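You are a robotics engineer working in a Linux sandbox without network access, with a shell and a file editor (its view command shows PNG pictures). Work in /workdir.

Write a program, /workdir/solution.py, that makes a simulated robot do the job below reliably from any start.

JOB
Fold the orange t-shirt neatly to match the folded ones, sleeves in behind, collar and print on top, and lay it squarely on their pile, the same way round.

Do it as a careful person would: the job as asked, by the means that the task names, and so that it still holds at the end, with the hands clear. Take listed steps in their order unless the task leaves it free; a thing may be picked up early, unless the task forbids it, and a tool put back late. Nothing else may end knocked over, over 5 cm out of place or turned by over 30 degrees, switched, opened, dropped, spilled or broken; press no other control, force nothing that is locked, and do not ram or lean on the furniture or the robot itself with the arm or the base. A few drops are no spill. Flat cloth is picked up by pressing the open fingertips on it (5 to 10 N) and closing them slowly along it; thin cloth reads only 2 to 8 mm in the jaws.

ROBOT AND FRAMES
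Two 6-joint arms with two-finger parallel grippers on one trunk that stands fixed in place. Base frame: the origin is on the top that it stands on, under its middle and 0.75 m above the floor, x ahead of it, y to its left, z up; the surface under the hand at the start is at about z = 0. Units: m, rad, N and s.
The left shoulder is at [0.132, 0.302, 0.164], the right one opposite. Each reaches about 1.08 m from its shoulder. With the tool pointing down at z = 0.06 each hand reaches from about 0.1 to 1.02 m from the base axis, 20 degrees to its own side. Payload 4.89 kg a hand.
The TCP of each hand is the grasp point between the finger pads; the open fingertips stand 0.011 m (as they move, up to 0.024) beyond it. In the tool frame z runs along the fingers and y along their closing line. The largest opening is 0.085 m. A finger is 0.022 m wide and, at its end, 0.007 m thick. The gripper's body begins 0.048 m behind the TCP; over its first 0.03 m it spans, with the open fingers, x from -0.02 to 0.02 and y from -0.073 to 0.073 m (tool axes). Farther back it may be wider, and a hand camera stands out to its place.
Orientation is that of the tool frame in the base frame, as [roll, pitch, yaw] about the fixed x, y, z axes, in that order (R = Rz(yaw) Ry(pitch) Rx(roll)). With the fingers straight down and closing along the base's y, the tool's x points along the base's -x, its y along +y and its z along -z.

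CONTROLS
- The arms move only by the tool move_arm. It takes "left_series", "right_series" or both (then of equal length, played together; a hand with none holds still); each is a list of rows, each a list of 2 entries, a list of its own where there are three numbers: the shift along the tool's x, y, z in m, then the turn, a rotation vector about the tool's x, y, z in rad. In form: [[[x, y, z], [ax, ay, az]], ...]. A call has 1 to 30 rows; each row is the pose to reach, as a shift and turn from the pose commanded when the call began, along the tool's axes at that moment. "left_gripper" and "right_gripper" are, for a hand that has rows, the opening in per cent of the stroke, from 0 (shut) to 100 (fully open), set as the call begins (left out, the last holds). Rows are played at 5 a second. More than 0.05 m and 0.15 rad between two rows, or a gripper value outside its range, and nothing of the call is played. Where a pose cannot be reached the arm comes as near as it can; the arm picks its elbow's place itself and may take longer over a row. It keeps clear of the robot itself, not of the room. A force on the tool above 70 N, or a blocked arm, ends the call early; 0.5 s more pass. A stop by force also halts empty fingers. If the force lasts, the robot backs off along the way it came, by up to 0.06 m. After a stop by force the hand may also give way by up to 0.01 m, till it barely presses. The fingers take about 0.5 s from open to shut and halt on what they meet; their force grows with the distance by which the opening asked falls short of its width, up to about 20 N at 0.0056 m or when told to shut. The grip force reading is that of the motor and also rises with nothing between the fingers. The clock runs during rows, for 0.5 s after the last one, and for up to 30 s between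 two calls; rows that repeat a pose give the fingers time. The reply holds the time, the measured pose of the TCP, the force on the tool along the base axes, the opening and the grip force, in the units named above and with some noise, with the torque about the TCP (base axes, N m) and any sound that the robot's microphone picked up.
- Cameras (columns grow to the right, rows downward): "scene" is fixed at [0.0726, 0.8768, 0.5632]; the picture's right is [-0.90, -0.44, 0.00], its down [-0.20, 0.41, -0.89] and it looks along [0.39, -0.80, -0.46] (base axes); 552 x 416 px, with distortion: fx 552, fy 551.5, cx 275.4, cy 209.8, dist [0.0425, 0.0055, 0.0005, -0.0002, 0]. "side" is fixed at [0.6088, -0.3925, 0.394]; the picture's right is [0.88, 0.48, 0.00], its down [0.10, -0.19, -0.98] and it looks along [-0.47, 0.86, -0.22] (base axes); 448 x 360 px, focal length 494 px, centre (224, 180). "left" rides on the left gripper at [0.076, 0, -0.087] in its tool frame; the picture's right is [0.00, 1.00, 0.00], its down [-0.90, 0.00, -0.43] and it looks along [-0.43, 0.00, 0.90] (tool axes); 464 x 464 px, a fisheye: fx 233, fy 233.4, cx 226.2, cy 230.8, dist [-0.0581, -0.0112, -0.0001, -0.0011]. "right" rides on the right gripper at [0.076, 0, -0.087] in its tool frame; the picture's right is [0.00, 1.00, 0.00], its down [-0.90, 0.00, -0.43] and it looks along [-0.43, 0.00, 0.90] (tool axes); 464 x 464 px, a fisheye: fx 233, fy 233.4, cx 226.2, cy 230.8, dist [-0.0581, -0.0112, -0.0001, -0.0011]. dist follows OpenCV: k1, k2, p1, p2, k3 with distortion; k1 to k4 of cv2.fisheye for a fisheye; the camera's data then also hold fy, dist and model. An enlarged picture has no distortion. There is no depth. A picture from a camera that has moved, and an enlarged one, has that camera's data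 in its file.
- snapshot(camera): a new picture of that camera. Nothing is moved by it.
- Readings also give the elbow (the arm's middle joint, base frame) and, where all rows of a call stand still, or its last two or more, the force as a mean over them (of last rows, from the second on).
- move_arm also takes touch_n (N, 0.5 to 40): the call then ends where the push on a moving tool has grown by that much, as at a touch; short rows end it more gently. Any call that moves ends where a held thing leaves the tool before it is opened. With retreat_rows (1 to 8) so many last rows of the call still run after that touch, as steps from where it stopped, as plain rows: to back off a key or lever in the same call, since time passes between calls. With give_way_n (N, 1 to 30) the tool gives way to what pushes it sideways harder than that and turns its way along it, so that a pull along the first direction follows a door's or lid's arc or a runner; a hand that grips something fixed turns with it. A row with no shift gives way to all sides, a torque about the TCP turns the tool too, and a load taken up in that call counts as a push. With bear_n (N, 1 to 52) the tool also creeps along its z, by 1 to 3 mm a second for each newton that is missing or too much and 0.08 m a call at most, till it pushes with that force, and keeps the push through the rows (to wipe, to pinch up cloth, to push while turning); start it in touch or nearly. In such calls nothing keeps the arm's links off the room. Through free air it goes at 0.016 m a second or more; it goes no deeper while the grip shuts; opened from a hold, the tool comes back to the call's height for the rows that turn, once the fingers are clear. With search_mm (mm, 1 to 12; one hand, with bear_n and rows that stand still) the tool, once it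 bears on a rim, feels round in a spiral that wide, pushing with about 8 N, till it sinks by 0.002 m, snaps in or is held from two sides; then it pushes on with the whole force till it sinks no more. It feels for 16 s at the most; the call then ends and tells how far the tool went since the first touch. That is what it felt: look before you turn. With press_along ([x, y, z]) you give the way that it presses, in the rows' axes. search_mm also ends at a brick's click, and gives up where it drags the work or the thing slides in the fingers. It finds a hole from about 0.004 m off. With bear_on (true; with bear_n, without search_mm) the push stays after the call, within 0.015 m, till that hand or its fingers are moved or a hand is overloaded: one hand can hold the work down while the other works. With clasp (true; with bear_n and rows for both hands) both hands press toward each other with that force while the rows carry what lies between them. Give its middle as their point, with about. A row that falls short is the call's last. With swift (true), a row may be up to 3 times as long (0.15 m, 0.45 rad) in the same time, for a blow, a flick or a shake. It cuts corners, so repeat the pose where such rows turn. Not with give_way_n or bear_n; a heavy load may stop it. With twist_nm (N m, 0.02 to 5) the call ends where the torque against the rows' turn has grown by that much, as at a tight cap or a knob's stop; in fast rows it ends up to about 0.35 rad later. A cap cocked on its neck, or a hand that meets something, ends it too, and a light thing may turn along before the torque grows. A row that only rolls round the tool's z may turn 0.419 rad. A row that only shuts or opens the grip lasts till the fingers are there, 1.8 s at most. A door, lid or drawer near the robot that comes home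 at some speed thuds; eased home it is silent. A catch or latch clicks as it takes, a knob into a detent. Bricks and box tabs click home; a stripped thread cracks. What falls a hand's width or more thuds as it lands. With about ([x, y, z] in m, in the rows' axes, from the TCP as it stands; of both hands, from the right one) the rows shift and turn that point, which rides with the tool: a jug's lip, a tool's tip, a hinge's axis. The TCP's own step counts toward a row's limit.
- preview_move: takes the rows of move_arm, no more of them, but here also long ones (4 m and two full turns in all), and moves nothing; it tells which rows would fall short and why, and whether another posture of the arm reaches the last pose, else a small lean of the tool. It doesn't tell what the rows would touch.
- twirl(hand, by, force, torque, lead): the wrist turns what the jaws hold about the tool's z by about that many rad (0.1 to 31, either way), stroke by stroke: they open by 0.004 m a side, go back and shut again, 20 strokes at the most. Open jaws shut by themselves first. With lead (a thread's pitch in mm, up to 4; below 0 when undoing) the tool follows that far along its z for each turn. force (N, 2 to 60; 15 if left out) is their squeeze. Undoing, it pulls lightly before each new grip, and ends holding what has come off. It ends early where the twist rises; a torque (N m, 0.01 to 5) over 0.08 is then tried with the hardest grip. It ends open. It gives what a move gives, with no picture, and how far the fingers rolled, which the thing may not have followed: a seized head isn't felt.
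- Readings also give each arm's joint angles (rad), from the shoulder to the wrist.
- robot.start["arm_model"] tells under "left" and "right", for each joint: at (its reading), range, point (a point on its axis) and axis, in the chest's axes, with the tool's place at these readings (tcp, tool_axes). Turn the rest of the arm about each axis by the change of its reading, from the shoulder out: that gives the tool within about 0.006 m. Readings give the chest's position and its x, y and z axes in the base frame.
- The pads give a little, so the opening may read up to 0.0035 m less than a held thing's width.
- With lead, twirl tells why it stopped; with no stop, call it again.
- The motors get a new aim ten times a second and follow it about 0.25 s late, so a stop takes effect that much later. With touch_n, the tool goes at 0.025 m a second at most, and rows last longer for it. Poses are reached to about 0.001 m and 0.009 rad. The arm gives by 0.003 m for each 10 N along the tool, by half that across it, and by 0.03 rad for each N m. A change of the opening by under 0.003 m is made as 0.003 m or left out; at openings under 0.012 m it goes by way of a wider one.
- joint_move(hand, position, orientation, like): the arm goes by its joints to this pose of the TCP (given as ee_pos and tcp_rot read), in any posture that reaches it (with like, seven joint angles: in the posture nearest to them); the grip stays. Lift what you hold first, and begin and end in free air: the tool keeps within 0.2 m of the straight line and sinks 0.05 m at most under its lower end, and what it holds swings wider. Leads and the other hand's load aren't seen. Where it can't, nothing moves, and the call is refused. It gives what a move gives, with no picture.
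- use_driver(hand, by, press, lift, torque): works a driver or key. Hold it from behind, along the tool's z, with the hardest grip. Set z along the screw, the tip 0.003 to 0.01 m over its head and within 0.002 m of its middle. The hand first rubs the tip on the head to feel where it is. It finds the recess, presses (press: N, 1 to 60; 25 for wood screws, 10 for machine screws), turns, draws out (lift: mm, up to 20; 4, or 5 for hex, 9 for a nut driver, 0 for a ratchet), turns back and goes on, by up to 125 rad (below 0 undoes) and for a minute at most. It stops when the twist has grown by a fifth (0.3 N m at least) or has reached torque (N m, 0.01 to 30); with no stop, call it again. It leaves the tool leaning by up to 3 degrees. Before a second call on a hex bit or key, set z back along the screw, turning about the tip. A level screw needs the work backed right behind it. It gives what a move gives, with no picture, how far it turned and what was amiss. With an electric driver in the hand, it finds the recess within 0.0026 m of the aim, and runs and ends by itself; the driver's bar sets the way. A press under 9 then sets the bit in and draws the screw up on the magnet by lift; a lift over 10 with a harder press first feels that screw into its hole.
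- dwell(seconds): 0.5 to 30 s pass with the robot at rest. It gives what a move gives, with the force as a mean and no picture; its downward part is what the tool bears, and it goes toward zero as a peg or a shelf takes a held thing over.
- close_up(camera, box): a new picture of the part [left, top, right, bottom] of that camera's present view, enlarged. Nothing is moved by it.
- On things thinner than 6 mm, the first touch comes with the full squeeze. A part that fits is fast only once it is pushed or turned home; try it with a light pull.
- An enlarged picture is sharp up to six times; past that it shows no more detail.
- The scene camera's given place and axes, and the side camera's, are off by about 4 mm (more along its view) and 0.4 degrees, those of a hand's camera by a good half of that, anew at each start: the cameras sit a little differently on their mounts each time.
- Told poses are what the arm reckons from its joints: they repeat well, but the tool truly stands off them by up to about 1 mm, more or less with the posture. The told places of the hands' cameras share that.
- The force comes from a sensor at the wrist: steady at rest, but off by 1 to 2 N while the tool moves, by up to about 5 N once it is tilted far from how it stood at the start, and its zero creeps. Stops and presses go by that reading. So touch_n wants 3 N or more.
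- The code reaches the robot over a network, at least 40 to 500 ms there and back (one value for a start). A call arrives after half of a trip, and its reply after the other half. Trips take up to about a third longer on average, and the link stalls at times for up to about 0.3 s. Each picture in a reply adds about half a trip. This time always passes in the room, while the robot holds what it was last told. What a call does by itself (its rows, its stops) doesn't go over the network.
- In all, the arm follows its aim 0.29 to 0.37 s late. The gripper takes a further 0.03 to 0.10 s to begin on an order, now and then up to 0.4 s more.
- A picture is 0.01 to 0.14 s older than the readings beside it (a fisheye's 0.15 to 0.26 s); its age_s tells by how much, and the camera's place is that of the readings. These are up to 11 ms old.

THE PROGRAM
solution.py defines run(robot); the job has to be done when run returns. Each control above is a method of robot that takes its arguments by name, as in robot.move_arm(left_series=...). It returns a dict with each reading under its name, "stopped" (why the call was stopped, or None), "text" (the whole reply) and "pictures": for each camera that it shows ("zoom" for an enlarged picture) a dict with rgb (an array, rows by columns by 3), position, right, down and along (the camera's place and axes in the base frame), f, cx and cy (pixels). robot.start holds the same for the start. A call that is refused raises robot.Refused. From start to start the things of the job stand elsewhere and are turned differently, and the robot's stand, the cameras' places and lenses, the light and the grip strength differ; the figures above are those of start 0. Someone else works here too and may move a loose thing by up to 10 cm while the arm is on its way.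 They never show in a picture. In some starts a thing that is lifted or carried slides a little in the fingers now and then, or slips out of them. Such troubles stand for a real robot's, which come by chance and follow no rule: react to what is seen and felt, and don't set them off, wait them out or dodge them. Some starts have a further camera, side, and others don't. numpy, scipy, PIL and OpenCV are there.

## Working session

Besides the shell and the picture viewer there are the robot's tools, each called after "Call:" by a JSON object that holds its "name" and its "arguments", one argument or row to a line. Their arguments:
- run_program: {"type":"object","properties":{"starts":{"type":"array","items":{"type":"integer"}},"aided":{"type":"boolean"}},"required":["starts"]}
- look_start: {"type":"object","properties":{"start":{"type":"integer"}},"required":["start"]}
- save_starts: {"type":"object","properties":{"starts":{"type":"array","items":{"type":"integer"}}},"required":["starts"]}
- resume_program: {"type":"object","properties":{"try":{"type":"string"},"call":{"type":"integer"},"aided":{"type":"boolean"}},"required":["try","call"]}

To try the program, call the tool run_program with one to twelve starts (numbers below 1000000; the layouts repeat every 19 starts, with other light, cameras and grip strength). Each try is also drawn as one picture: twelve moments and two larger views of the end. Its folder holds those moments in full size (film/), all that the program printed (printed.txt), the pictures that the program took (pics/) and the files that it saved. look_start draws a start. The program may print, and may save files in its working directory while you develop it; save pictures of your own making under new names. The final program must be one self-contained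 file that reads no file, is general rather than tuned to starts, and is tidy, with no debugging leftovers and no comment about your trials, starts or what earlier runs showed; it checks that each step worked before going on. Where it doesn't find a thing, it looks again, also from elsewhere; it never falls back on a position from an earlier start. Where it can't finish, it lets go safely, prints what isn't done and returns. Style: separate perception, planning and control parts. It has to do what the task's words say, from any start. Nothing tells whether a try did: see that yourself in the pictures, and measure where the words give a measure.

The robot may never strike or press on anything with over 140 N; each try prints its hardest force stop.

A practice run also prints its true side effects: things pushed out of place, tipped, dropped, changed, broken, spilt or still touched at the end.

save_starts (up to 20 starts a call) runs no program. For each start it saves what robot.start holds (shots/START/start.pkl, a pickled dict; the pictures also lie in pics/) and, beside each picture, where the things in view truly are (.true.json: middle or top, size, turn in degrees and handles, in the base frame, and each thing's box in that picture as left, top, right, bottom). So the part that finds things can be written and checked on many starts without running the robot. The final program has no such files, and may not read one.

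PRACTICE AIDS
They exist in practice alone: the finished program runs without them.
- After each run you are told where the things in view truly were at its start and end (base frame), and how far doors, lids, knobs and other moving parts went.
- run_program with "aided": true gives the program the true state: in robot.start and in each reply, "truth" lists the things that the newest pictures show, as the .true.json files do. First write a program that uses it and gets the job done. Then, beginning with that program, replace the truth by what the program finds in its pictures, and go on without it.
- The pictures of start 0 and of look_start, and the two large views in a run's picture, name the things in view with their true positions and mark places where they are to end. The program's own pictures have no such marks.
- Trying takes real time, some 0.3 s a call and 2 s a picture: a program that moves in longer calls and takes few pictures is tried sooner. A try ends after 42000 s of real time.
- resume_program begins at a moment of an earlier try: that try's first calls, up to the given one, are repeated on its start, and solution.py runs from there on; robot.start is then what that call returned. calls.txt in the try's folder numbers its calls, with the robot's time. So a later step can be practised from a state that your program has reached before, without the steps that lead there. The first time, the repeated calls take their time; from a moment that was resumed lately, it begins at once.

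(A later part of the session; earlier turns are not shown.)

View /workdir/viz/a.png

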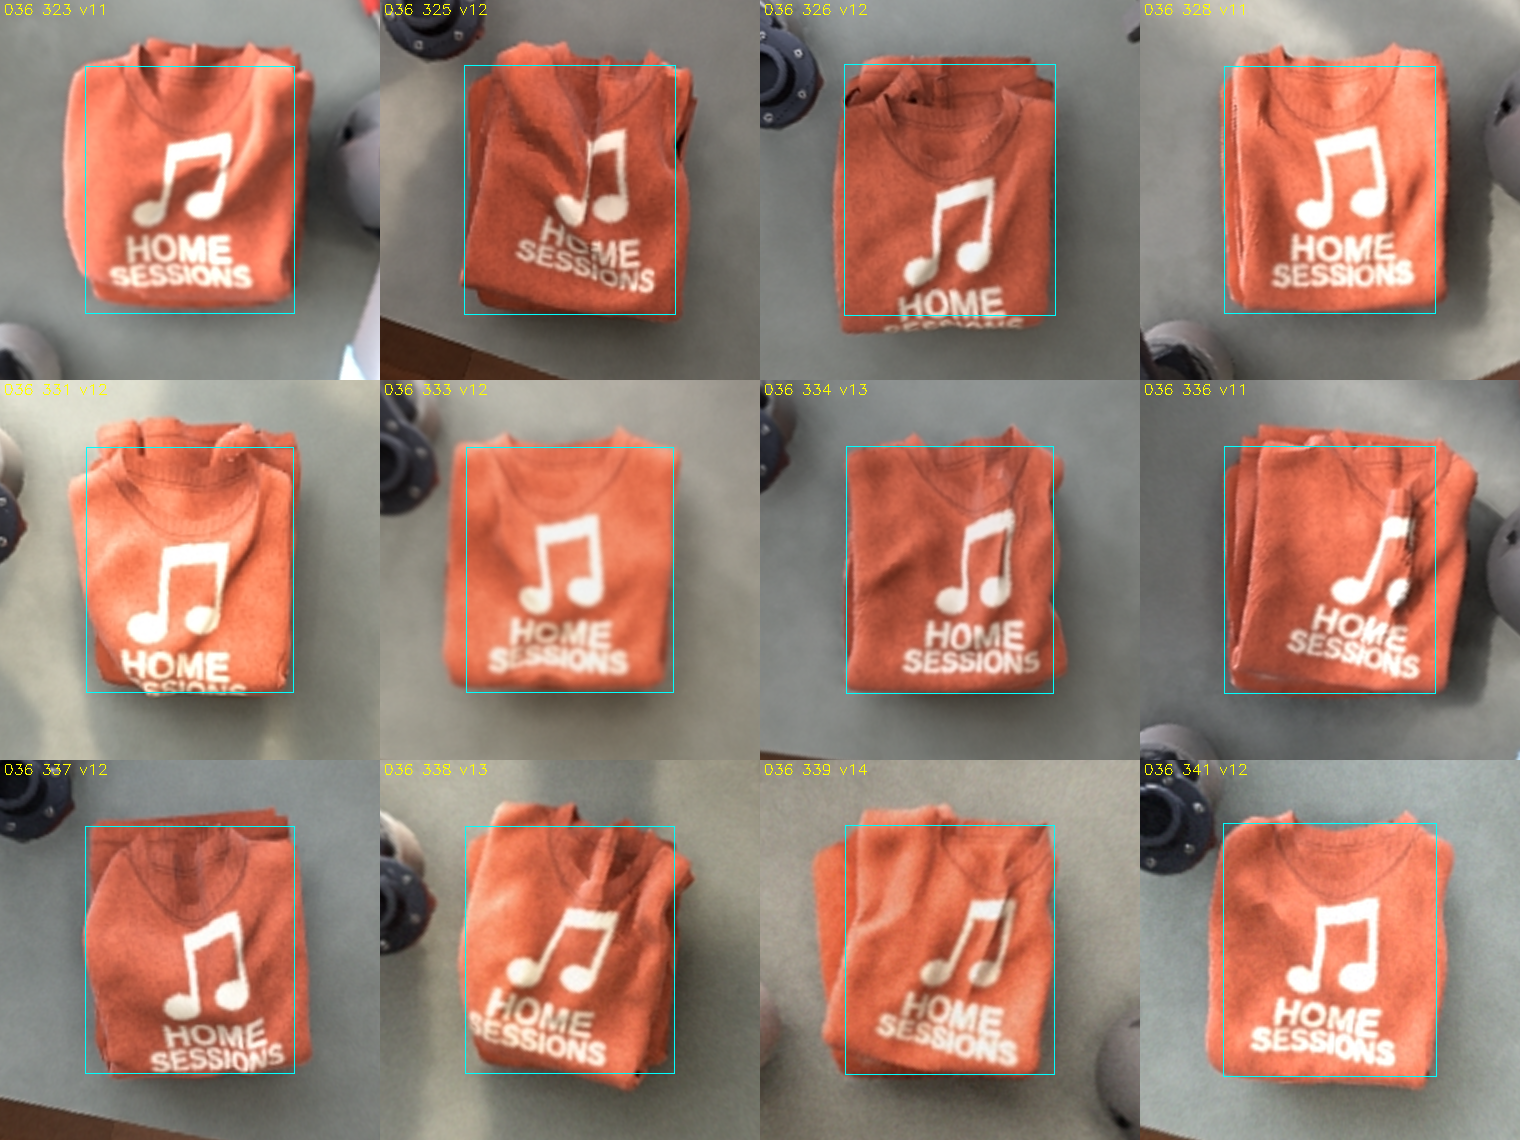

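```bash
cd /workdir; ls; ls runs | tail -15; wc -l src/*; cat src/0_head.py
```

```text
build.sh
dev
pics
runs
shots
solution.py
src
src_022
src_023
src_024
src_027
src_036
start0
tools
viz
033_start304
034_start312
035_start305
036_start323
036_start325
036_start326
036_start328
036_start331
036_start333
036_start334
036_start336
036_start337
036_start338
036_start339
036_start341
  203 src/0_head.py
  354 src/1_perception.py
  545 src/2_planning.py
  408 src/3_control.py
 1510 total
"""Fold the orange t-shirt like the folded ones and lay it on their pile.

The shirt is drawn out of its heap, spread face down in a free lane of the table, folded in from both sides
and then in half, and drawn by its fold onto the pile. Every step starts from a new picture.

A hand's pose is (x, y, z, yaw, lean x, lean y). At yaw 0 the fingers close along y and the camera rides on
the -x side. The lean is how far the wrist is tipped away from above the fingertips, in rad.
"""

import contextlib
import enum
import itertools
from dataclasses import dataclass

import cv2
import numpy as np
from scipy import ndimage, optimize
from scipy.spatial.transform import Rotation


class Trouble(Exception):
    """A step did not work out; the message says what is amiss."""


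class Missed(Trouble):
    """The cloth was not there to be taken where it had been seen, and nothing was done with it."""


# ======================================================================================================
# Geometry of the robot and the shirt
# ======================================================================================================

UP = np.array([0.0, 0.0, 1.0])
FINGERS_DOWN = np.diag([-1.0, 1.0, -1.0])
QUARTER = np.pi / 2

HANDS = ("left", "right")
OTHER = {"left": "right", "right": "left"}
SIDE = {"left": 1.0, "right": -1.0}
SHOULDER = {hand: np.array([0.06, 0.42 * SIDE[hand], 0.164]) for hand in HANDS}
UPPER_ARM, FOREARM, WRIST_OFFSET, WRIST_LINK, TOOL_LENGTH = 0.425, 0.392, 0.134, 0.1, 0.242
STROKE, CLOSED_TIPS = 0.085, 0.024
CAMERA_PLACE = np.array([0.076, 0.0, -0.087])
CAMERA_AXIS = np.array([-0.43, 0.0, 0.903])

# The balls that stand for each link, from the arm's foot to its wrist: their number and their radius, and
# the berth that the robot keeps between them and its other parts.
LINK_BALLS = (3, 4, 9, 4, 9, 4, 3, 4)
LINK_RADII = np.repeat((0.072, 0.06, 0.052, 0.06, 0.042, 0.042, 0.042, 0.042), LINK_BALLS)
LINK_BERTHS = np.repeat((0.02, 0.024, 0.02, 0.008, 0.02, 0.03, 0.006, 0.003), (3, 4, 13, 6, 1, 2, 4, 7))
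# Balls for the gripper and its camera: x, y, z in the tool frame, how y follows the opening, and radius.
GRIPPER = np.array(
    [[0.0, side * y, z, side * follow, radius] for side in (-1, 1) for y, z, follow, radius in
     ((0.004, 0.006, 0.5, 0.014), (0.006, -0.014, 0.5, 0.016), (0.016, -0.04, 0.43, 0.019),
      (0.036, -0.066, 0.17, 0.022), (0.015, -0.08, 0.0, 0.03))]
    + [[0.04, 0.0, -0.11, 0.0, 0.022], [0.078, 0.0, -0.097, 0.0, 0.026]])
BALL_RADII = np.append(LINK_RADII, GRIPPER[:, 4])
BERTH_RADII = np.append(LINK_RADII + LINK_BERTHS, GRIPPER[:, 4])
NEAR_BALLS, ARM_BALLS, WRIST_BALLS = slice(0, 16), slice(7, None), slice(29, None)

# The post between the arms, its foot and its bracket, as capsules: two ends and a radius.
POST = (((-0.007, 0.0, 0.1), (-0.217, 0.0, 1.0), 0.018),
        ((0.0, 0.0, 0.0), (0.0, 0.0, 0.025), 0.052),
        ((0.052, 0.0, 0.095), (-0.03, 0.0, 0.095), 0.028),
        ((-0.06, 0.0, 0.1), (-0.068, 0.0, 0.1), 0.034))

# The window stands this far beyond the table's edge, and its handle within these heights.
WINDOW_SETBACK, HANDLE_SETBACK, HANDLE_HEIGHTS = 0.125, 0.072, (0.29, 0.46)

# Half of the flat shirt's outline without the sleeves: along from the hem, and across from the middle.
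HEM_HALF, BODY_LENGTH, ARMPIT = 0.155, 0.435, 0.255
BODY_SIDE = ((0.0, HEM_HALF), (ARMPIT, 0.16))
SHOULDER_LINE = ((0.435, 0.055), (0.403, 0.125))
SLEEVE_MIDDLE, SLEEVE_END = 0.315, 0.215
FOLD_LINE, SHOULDER_PINCH, HEAP_SPAN = 0.092, 0.075, 0.26
PRINT_MIDDLE, PRINT_SIZE, PACKET_SIZE = (0.285, 0.0), np.array([0.14, 0.09]), (0.215, 0.18)
COLLAR_TIPS, PILE_TOP = 0.012, 0.042
# Heights at which the outlines show.
FLAT_LEVEL, PACKET_LEVEL, PILE_LEVEL, STACKED_LEVEL = 0.004, 0.012, 0.032, 0.05


def unit(angle):
    return np.stack([np.cos(angle), np.sin(angle)], axis=-1)


def heading(vector):
    return np.arctan2(vector[..., 1], vector[..., 0])


def length(vector):
    return np.linalg.norm(vector, axis=-1)


def wrap(angle):
    return (angle + np.pi) % (2 * np.pi) - np.pi


def turned(points, angle):
    points = np.asarray(points, float)
    return points[..., :1] * unit(angle) + points[..., 1:] * unit(angle + QUARTER)


def shortfall(value, wanted):
    return np.maximum(wanted - value, 0.0)


@dataclass
class Frame:
    """A place and a direction on the table; its coordinates run along that direction and to its left."""

    origin: np.ndarray
    angle: float

    def to_base(self, local):
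        return self.origin + turned(local, self.angle)

    def to_local(self, points):
        return turned(points - self.origin, -self.angle)

    def pose(self, along, across, z, yaw=0.0, lean=(0.0, 0.0)):
        return np.array([*self.to_base((along, across)), z, self.angle + yaw, *turned(lean, self.angle)])


@dataclass
class Packet:
    """A folded shirt: its frame lies in its middle and points to its collar."""

    frame: Frame
    size: np.ndarray

    def corners(self, grow=0.0):
        return self.frame.to_base(np.array([(1, 1), (-1, 1), (-1, -1), (1, -1)]) * (self.size / 2 + grow))


def tool_axes(poses):
    """Rotation matrices of the tool for poses of any leading shape."""
    flat = poses.reshape(-1, 6)
    zero = np.zeros(len(flat))
    lean = Rotation.from_rotvec(np.stack([-flat[:, 5], flat[:, 4], zero], axis=-1))
    yaw = Rotation.from_rotvec(np.stack([zero, zero, flat[:, 3]], axis=-1))
    return ((lean * yaw).as_matrix() @ FINGERS_DOWN).reshape(poses.shape[:-1] + (3, 3))


def fingertip_reach(opening, lean):
    """How far the lowest edge of the fingertips lies under the TCP."""
    beyond = np.sqrt(0.057 ** 2 - (opening / 2 - 0.005) ** 2) - 0.033
    return beyond * np.cos(lean) + 0.011 * np.sin(lean)


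def swing_to(hand, places):
    """The direction from a shoulder to these places. An arm gets behind itself by way of the robot's middle."""
    middle = -SIDE[hand] * QUARTER / 2
    return middle + wrap(heading(places[..., :2] - SHOULDER[hand][:2]) - middle)


def arm_balls(hand, poses, opening=0.045):
    """Centres of the balls that stand for an arm at these poses, and how far it is from its joints' limits."""
    side, shoulder = SIDE[hand], SHOULDER[hand]
    tcp, axes = poses[..., :3], tool_axes(poses)
    fingers = axes[..., 2]
    wrist = tcp - TOOL_LENGTH * fingers
    span = length((wrist - shoulder)[..., :2])
    swing = swing_to(hand, wrist) + side * np.arcsin(WRIST_OFFSET / np.maximum(span, WRIST_OFFSET))
    out = np.stack([np.cos(swing), np.sin(swing), 0 * swing], axis=-1)
    inward = side * np.cross(out, UP)

    def raised(angle):
        return np.cos(angle)[..., None] * out + np.sin(angle)[..., None] * UP

    knuckle = wrist - WRIST_LINK * raised(np.arctan2((fingers * out).sum(-1), -fingers[..., 2]))
    ahead, above = ((knuckle - shoulder) * out).sum(-1), knuckle[..., 2] - shoulder[2]
    reach = np.hypot(ahead, above)
    bend = np.clip((UPPER_ARM ** 2 + reach ** 2 - FOREARM ** 2) / (2 * UPPER_ARM * reach), -1, 1)
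    elbow = shoulder + UPPER_ARM * raised(np.arctan2(above, ahead) + np.arccos(bend))
    forearm_end, shoulder = knuckle - WRIST_OFFSET * inward, shoulder + 0 * out
    ends = ((shoulder - 0.13 * UP, shoulder + 0.01 * UP), (shoulder, shoulder + 0.15 * inward),
            (shoulder + 0.138 * inward, elbow + 0.138 * inward), (elbow + 0.15 * inward, elbow),
            (elbow + 0.007 * inward, forearm_end + 0.007 * inward), (forearm_end - 0.01 * inward, knuckle),
            (1.15 * knuckle - 0.15 * wrist, wrist), (wrist - 0.015 * fingers, tcp - 0.11 * fingers))
    links = [np.linspace(first, last, count, axis=-2) for (first, last), count in zip(ends, LINK_BALLS)]
    gripper = GRIPPER[:, :3] + opening * np.outer(GRIPPER[:, 3], (0, 1, 0))
    gripper = tcp[..., None, :] + gripper @ np.swapaxes(axes, -1, -2)
    roll = np.abs(swing - poses[..., 3])
    slack = np.min([0.83 - reach, reach - 0.11, span - 0.13, 0.15 * (3.05 - roll)], axis=0)
    return np.concatenate(links + [gripper], axis=-2), slack


def post_gap(points):
    gaps = []
    for first, last, radius in POST:
        axis, offset = np.subtract(last, first), points - first
        along = np.clip(offset @ axis / (axis @ axis), 0, 1)
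        gaps.append(length(offset - along[..., None] * axis) - radius)
    return np.min(gaps, axis=0)


def ball_gap(centres, radii, other_centres, other_radii):
    """The least gap between two sets of balls."""
    a, b = centres.astype(np.float32), other_centres.astype(np.float32)
    squares = (a * a).sum(-1)[..., None] + (b * b).sum(-1)[..., None, :] - 2 * a @ np.swapaxes(b, -1, -2)
    return (np.sqrt(np.maximum(squares, 0)) - (radii[:, None] + other_radii).astype(np.float32)).min(axis=(-1, -2))
```

```bash
cd /workdir; cat src/1_perception.py
```

```text
# ======================================================================================================
# Perception
# ======================================================================================================

CELL, MAP_CORNER, MAP_CELLS = 0.002, np.array([-0.55, -0.6]), 700
MAP = MAP_CORNER + CELL * np.dstack(np.meshgrid(np.arange(MAP_CELLS), np.arange(MAP_CELLS)))
FIELD_OF_VIEW = 1.03
FLAT, NEARLY_FLAT = 0.028, 0.05
POST_BALLS = np.concatenate([np.linspace((*first, radius), (*last, radius), count)
                             for (first, last, radius), count in zip(POST, (50, 1, 5, 1))])


def sample(image, points):
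    """The values of a map at these places."""
    cells = (points - MAP_CORNER) / CELL
    return ndimage.map_coordinates(image, [cells[..., 1], cells[..., 0]], order=1, mode="nearest")


def morph(mask, operation, radius):
    kernel = cv2.getStructuringElement(cv2.MORPH_ELLIPSE, (2 * round(radius / CELL) + 1,) * 2)
    return cv2.morphologyEx(mask.astype(np.uint8), operation, kernel).astype(bool)


def distance_from(mask):
    """A map of the distance from a region, negative inside it."""
    outside, inside = (cv2.distanceTransform(part.astype(np.uint8), cv2.DIST_L2, 5) for part in (~mask, mask))
    return CELL * np.where(mask, 0.5 - inside, outside - 0.5)


def box_distance(local, size):
    excess = np.abs(local) - size / 2
    return length(np.maximum(excess, 0)) + np.minimum(excess.max(-1), 0)


def hidden(camera, points, balls, radii):
    """Which points lie behind a ball as the camera sees them."""
    rays, offsets = points - camera[..., None, :], balls - camera[..., None, :]
    along = (rays / length(rays)[..., None]) @ np.swapaxes(offsets, -1, -2)
    tangent = (offsets ** 2).sum(-1) - radii ** 2
    return (along > np.sqrt(np.where(tangent > 0, tangent, np.inf))[..., None, :]).any(-1)


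class View:
    """A hand camera's picture, redrawn from straight above as a map of a level plane."""

    def __init__(self, picture, arms, height):
        camera = np.asarray(picture["position"])
        self.camera, self.level = camera, height
        points = np.dstack([MAP, np.full(MAP.shape[:2], height)])
        axes = np.array([picture["right"], picture["down"], picture["along"]])
        x, y, z = np.moveaxis((points - camera) @ axes.T, -1, 0)
        radius = np.hypot(x, y) + 1e-9
        angle = np.arctan2(radius, z)
        scale = angle * np.polyval([*picture["dist"][::-1], 1.0], angle ** 2) / radius
        column, row = picture["cx"] + picture["f"] * scale * x, picture["cy"] + picture["fy"] * scale * y
        rgb = cv2.GaussianBlur(picture["rgb"].astype(np.float32), (0, 0), 0.7)
        self.rgb = cv2.remap(rgb, column.astype(np.float32), row.astype(np.float32), cv2.INTER_LINEAR)
        self.redness = (self.rgb[..., 0] - self.rgb[..., 1]) / (self.rgb[..., 0] + self.rgb[..., 1] + 10)

        balls = np.concatenate([*arms, POST_BALLS[:, :3]])
        radii = 1.08 * np.concatenate([BALL_RADII, BALL_RADII, POST_BALLS[:, 3]])
        covered = hidden(camera, points[2::4, 2::4].reshape(-1, 3), balls, radii).reshape(MAP_CELLS // 4, -1)
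        in_picture = (np.minimum(column, row) > 0) & (column < rgb.shape[1] - 1) & (row < rgb.shape[0] - 1)
        self.seen = (angle < FIELD_OF_VIEW) & in_picture & ~covered.repeat(4, 0).repeat(4, 1)

    def places(self, height, points=MAP):
        """Where the things at these points of the map lie if they are at this height."""
        return self.camera[:2] + (points - self.camera[:2]) * (self.camera[2] - height) / (self.camera[2] - self.level)


class Table:
    """The table's edges, each as (outward direction, distance from the origin, whether a sill adjoins it)."""

    def __init__(self, edges):
        self.edges = edges

    def inside(self, points, sill=0.0):
        depths = [edge + sill * has_sill - points @ outward for outward, edge, has_sill in self.edges]
        return np.min(depths + [np.ones(points.shape[:-1])], axis=0)

    def window_gap(self, points):
        low, high = HANDLE_HEIGHTS
        off_handle = np.maximum(low - points[..., 2], points[..., 2] - high)
        setback = np.interp(off_handle, (0.0, 0.06), (HANDLE_SETBACK, WINDOW_SETBACK))
        gaps = [edge + setback - points[..., :2] @ outward for outward, edge, has_sill in self.edges if has_sill]
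        return np.min(gaps + [np.ones(points.shape[:-1])], axis=0)


def table_direction(views):
    """The direction of the longest straight line on which the table's grey gives way to the floor's brown."""
    places, normals = [], []
    for view in views:
        floor = cv2.GaussianBlur(np.clip(view.redness, 0.05, 0.18), (0, 0), 2.5)
        slope = np.dstack(np.gradient(floor)[::-1])
        edge = (length(slope) > 0.012) & morph(view.seen, cv2.MORPH_ERODE, 0.012)
        places.append(MAP[edge])
        normals.append(heading(slope[edge]))
    places, normals = np.concatenate(places), np.concatenate(normals)

    def support(angle):
        offsets = places[np.abs(wrap(normals - angle)) < 0.2] @ unit(angle)
        return (np.histogram(offsets, np.arange(0.0, 1.0, 0.004))[0].astype(float) ** 2).sum()

    return max(np.radians(np.arange(0, 360, 0.5)), key=support)


def find_edge(views, angle):
    """The nearest long, straight edge of the table in this direction, or None. The floor is redder than the
    table; the sill is brighter and less green, which tells its edge from that of a patch of sunlight."""
    distances, across = np.arange(0.06, 0.95, CELL), np.arange(-0.8, 0.8, 0.005)
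    points = turned(np.dstack(np.meshgrid(distances, across)), angle)
    on_map = (np.abs(points - MAP.mean((0, 1))) < CELL * MAP_CELLS / 2).all(-1)
    floor, sill = False, False
    for view in views:
        red, green, blue = np.log(cv2.GaussianBlur(view.rgb, (0, 0), 1.5) + 6).transpose(2, 0, 1)
        values = np.array([sample(image, points) for image in (view.redness, green, green - (red + blue) / 2)])
        seen = on_map & (sample(view.seen.astype(np.float32), points) > 0.99)
        usable = np.roll(seen, -4, -1) & np.roll(seen & (values[0] < 0.09), 4, -1)
        steps = usable * (np.roll(values, -4, -1) - np.roll(values, 4, -1))
        redder, brighter, greener = ndimage.uniform_filter1d(steps, 16, axis=1)
        floor = floor | (usable & (redder > 0.07) & (brighter < 0))
        sill = sill | (usable & (brighter > 0.15) & (greener < -0.008))
    floor, sill = (ndimage.grey_opening(ndimage.grey_closing(votes, (9, 1)), (40, 1), mode="constant").sum(0)
                   for votes in (floor, sill))
    support = np.maximum(floor, sill)
    if support.max() < 64:
        return None
    first = np.argmax(support >= 64)
    near = slice(max(first - 4, 0), first + 12)
    weight = np.maximum(support[near] - 0.5 * support[near].max(), 0)
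    return unit(angle), np.average(distances[near], weights=weight), bool(sill[near].max() > floor[near].max())


def find_table(views):
    direction = table_direction(views)
    edges = [find_edge(views, direction + quarter * QUARTER) for quarter in range(4)]
    return Table([edge for edge in edges if edge is not None])


class Cloth:
    """One connected piece of orange cloth in a view, with the white print that shows on it."""

    def __init__(self, contour, pale, view):
        self.mask = cv2.fillPoly(np.zeros(pale.shape, np.uint8), [contour], 1).astype(bool)
        self.view = view
        self.outline = MAP_CORNER + CELL * contour[:, 0]
        self.centre = MAP[self.mask].mean(0)
        self.area = self.mask.sum() * CELL ** 2
        self.span = 2 * CELL * cv2.minEnclosingCircle(contour)[1]
        self.unseen = 1 - view.seen[morph(self.mask, cv2.MORPH_DILATE, 0.006) & ~self.mask].mean()
        inner = morph(self.mask, cv2.MORPH_ERODE, 0.008)
        self.inner, self.white = MAP[inner], MAP[inner & pale & view.seen]

    def farthest(self, angle):
        return self.outline[np.argmax(self.outline @ unit(angle))]

    def surroundings(self, margin):
        return np.array([self.farthest(angle) + margin * unit(angle) for angle in np.arange(16) * np.pi / 8])


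def redder_than_table(view, table):
    grey = view.redness[view.seen & (table.inside(view.places(0.0)) > 0) & (view.redness < 0.12)]
    return view.redness - (np.median(grey) if len(grey) else 0.0)


def cloth_colours(view, table):
    """Where the view shows orange cloth on the table or its sill, with its sheen and glare, and where the view is
    pale. Light bleaches the cloth, so bright places need less redness."""
    on_top, on_top_or_sill = (view.seen & (table.inside(view.places(0.0), sill) > 0.004) for sill in (0.0, 0.1))
    red, redness = view.rgb[..., 0], redder_than_table(view, table)
    pale = redness < np.interp(red, (228, 252), (0.19, 0.07))
    bright = np.percentile(np.append(red[on_top & (redness > 0.19)], 255), 80)
    sheen = redness > np.interp(red / bright, (0.85, 1.0), (0.19, 0.09))
    orange = (sheen | ~pale) & (on_top | (on_top_or_sill & (redness > 0.14)))
    glare = ndimage.label((red > max(235, 0.96 * red.max())) & ~orange)[0]
    orange |= (glare > 0) & ~np.isin(glare, glare[distance_from(orange) > 0.06])
    return morph(morph(orange, cv2.MORPH_CLOSE, 0.008), cv2.MORPH_OPEN, 0.004), pale


def find_cloths(view, table, without=None):
    mask, pale = cloth_colours(view, table)
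    if without is not None:
        for height in np.linspace(0.0, PILE_TOP, 3):
            mask &= box_distance(without.frame.to_local(view.places(height)), without.size) > 0.008
        mask = morph(mask, cv2.MORPH_OPEN, 0.006)
    contours = cv2.findContours(mask.astype(np.uint8), cv2.RETR_EXTERNAL, cv2.CHAIN_APPROX_NONE)[0]
    return [Cloth(contour, pale, view) for contour in contours if cv2.contourArea(contour) * CELL ** 2 > 0.012]


def find_clutter(views, table, cloths):
    """A map of the red and green things on the table other than the cloths."""
    clutter = np.zeros(MAP.shape[:2], bool)
    for view in views:
        red_or_green = np.abs(redder_than_table(view, table)) > 0.1
        clutter |= red_or_green & morph(view.seen, cv2.MORPH_ERODE, 0.02) & (table.inside(MAP) > 0.03)
    for cloth in cloths:
        clutter &= distance_from(cloth.mask) > 0.04
    return clutter


def has_moved(cloth, view, table, place):
    """Whether the cloth's edge around a place is no longer where it was."""
    around = view.seen & cloth.view.seen & (length(MAP - place) < 0.07)
    changed = around & (cloth_colours(view, table)[0] != cloth.mask)
    return morph(changed, cv2.MORPH_OPEN, 0.012).any()


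def fit_packet(cloth, expected=None):
    """The rectangle that a folded shirt makes, or None. Where no heading is expected, its collar is taken to
    be on the short side away from its print."""
    _, size, degrees = cv2.minAreaRect((1000 * cloth.outline).astype(np.float32))
    angles = np.radians(degrees) + QUARTER * np.arange(4)
    if len(cloth.white) * CELL ** 2 < 0.0015:
        return None
    if expected is None:
        angles, expected = angles[int(size[1] > size[0])::2], heading(cloth.centre - cloth.white.mean(0))
    guess = [*cloth.centre, angles[np.argmax(np.cos(angles - expected))], *PACKET_SIZE]
    fit = optimize.least_squares(lambda box: box_distance(Frame(box[:2], box[2]).to_local(cloth.outline), box[3:]),
                                 guess, loss="soft_l1", f_scale=0.002)
    if np.median(np.abs(fit.fun)) > 0.004 or np.abs(fit.x[3:] - PACKET_SIZE).max() > 0.04:
        return None
    return Packet(Frame(fit.x[:2], wrap(fit.x[2])), fit.x[3:])


def find_cuff(heap):
    """The middle of a heap, and the direction in which a cuff sticks out of its bulk."""
    bulk = morph(heap.mask, cv2.MORPH_OPEN, 0.056)
    if not bulk.any():
        return heap.centre, 0.0
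    middle, beyond = MAP[bulk].mean(0), np.maximum(distance_from(bulk)[heap.mask], 0)
    directions = heading(MAP[heap.mask] - middle)
    angles = np.radians(np.arange(0, 360, 2))
    weights = [beyond @ np.exp(-(wrap(directions - angle) / 0.35) ** 2) for angle in angles]
    return middle, angles[np.argmax(weights)]


def shirt_outline(folded):
    """Points on the outline of the shirt without its sleeves, with the given sides (+1, -1) folded in. While one
    side lies open, that one tells where the middle is, and the fold is left out."""
    points = []
    for side in (1, -1):
        lines = [((0.0, 0.0), (0.0, HEM_HALF)), BODY_SIDE, SHOULDER_LINE]
        if side in folded:
            lines = [((0.0, 0.0), (0.0, FOLD_LINE - 0.015)), (SHOULDER_LINE[0], (0.425, 0.07))]
            lines += [((0.0, FOLD_LINE), (0.4, FOLD_LINE))] * (-side in folded)
        points += [np.linspace(a, b, round(length(np.subtract(b, a)) / 0.012)) * (1, side) for a, b in lines]
    return np.concatenate(points)


def fit_shirt(cloth, guess=None, folded=()):
    """The frame of the spread shirt, from its hem toward its collar, and how far the outline is off at worst."""
    distance, outline = distance_from(cloth.mask), shirt_outline(folded)
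    angles = np.radians(np.arange(0, 360, 20)) if guess is None else [guess.angle]
    starts = [[*(cloth.centre - 0.225 * unit(angle)), angle] for angle in angles]
    starts += [] if guess is None else [[*guess.origin, guess.angle]]
    fits = [optimize.least_squares(lambda pose: sample(distance, Frame(pose[:2], pose[2]).to_base(outline)), start,
                                   loss="soft_l1", f_scale=0.004, x_scale=(1, 1, 5), diff_step=1e-4) for start in starts]
    best = min(fits, key=lambda fit: fit.cost)
    return Frame(best.x[:2], wrap(best.x[2])), np.percentile(np.abs(best.fun), 96)


def find_lie(cloth, expected):
    """The frame of a shirt that may lie any way round, and its misfit. A rumpled shirt looks much the same from
    both ends, so the expected frame stands unless another fits well."""
    near, anywhere = fit_shirt(cloth, expected), fit_shirt(cloth)
    return anywhere if near[1] > NEARLY_FLAT or anywhere[1] < min(FLAT, near[1] - 0.002) else near


def lie_apart(frame, other):
    """How far hem or collar of a spread shirt would have to go from one frame to the other."""
    ends = ((0.0, 0.0), (BODY_LENGTH, 0.0))
    return length(frame.to_base(ends) - other.to_base(ends)).max()


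def is_face_up(cloth, frame):
    on_chest = box_distance(frame.to_local(cloth.white) - PRINT_MIDDLE, PRINT_SIZE) < 0
    return on_chest.sum() * CELL ** 2 > 0.0032


def hem_corners(cloth, frame):
    """The left and the right end of the spread shirt's hem."""
    return np.array([cloth.farthest(frame.angle + np.pi - side * QUARTER / 2) for side in (1, -1)])


def find_hem(cloth):
    """The two ends of a straight edge that is as long as the hem and square to its sides, or None.
    Seen from that edge into the cloth, the left end comes first."""
    if cloth.area < 0.068:
        return None
    run = np.concatenate([[0], np.cumsum(length(np.diff(cloth.outline, axis=0)))])
    outline = np.stack([np.interp(np.arange(0, run[-1], 0.004), run, axis) for axis in cloth.outline.T], axis=-1)
    if cv2.contourArea(outline.astype(np.float32), oriented=True) < 0:
        outline = outline[::-1]
    turn = wrap(heading(np.roll(outline, -12, 0) - outline) - heading(outline - np.roll(outline, 12, 0)))
    corners = np.flatnonzero((turn == ndimage.maximum_filter1d(turn, 25, mode="wrap")) & (turn > 0.85))
    best, least = None, 0.075
    for first, last in zip(corners, np.roll(corners, -1)):
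        chord = outline[last] - outline[first]
        frame = Frame(outline[first] + chord / 2, heading(chord) + QUARTER)
        local, count = frame.to_local(np.roll(outline, -first, 0)), (last - first) % len(outline)
        sides = local.take([-15, -30, count + 15, count + 30], axis=0, mode="wrap")
        square = np.array([(0.06, 1), (0.12, 1), (0.06, -1), (0.12, -1)]) * (1, length(chord) / 2)
        misfit = 0.6 * abs(length(chord) - 2 * HEM_HALF) + np.abs(local[:count + 1, 0]).max() + length(sides - square).mean()
        if misfit < least:
            best, least = outline[[first, last]], misfit
    return best


def side_edges(cloth, frame, side):
    """The hem's corner and the sleeve's end on one side of the spread shirt, in its frame."""
    outline = frame.to_local(cloth.outline)
    corner = outline[np.argmax(outline @ (-1, side))] + (0.012, 0.0)
    sleeve = outline[np.abs(outline[:, 0] - SLEEVE_MIDDLE) < 0.025]
    return [corner, sleeve[np.argmax(side * sleeve[:, 1])]]


def overhangs(cloth, frame, side):
    """Where cloth sticks out beyond the fold line of one side: at most one place on each half, in its frame."""
    outline = frame.to_local(cloth.outline)
    beyond = outline[(side * outline[:, 1] > FOLD_LINE + 0.018) & (outline[:, 0] < 0.38)]
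    if not len(beyond):
        return []
    farthest = beyond[np.argmax(side * beyond[:, 1])]
    others = beyond[np.abs(beyond[:, 0] - farthest[0]) > 0.2]
    return [farthest] + ([others[np.argmax(side * others[:, 1])]] if len(others) else [])


def shoulder_edges(cloth, frame):
    """The upper edge of the narrow-folded shirt on both sides of its collar, in its frame."""
    outline = frame.to_local(cloth.outline)
    return [(outline[np.abs(outline[:, 1] - across) < 0.004, 0].max(initial=0.38), across)
            for across in (SHOULDER_PINCH, -SHOULDER_PINCH)]


def by_its_collar(stack, packet, pile):
    """The packet, shifted lengthwise to where its collar shows, as the rest of it doesn't stand out from the pile.
    Where it hangs down from the pile, that takes up some of its length."""
    collar = stack.farthest(packet.frame.angle)
    hanging = np.interp(box_distance(pile.frame.to_local(collar), pile.size), (0.035, 0.08), (0.0, 1.0))
    end = packet.frame.to_local(stack.view.places(STACKED_LEVEL - hanging * PILE_TOP, collar))[0] - COLLAR_TIPS
    middle = packet.frame.to_base((end + 0.8 * hanging * PILE_TOP - packet.size[0] / 2, 0.0))
    return Packet(Frame(middle, packet.frame.angle), packet.size)


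def worst_overhang(stack, pile):
    """How far cloth hangs over the pile at most, where, and which of its sides, counted from the collar."""
    sides = unit(QUARTER * np.arange(4))
    edges = np.abs(sides) @ pile.size / 2 + (COLLAR_TIPS, 0, 0, 0)
    beyond = np.min([pile.frame.to_local(stack.view.places(height, stack.outline)) @ sides.T - edges
                     for height in (0.0, STACKED_LEVEL)], axis=0)
    point, side = np.unravel_index(np.argmax(beyond), beyond.shape)
    return beyond[point, side], stack.outline[point], side
```

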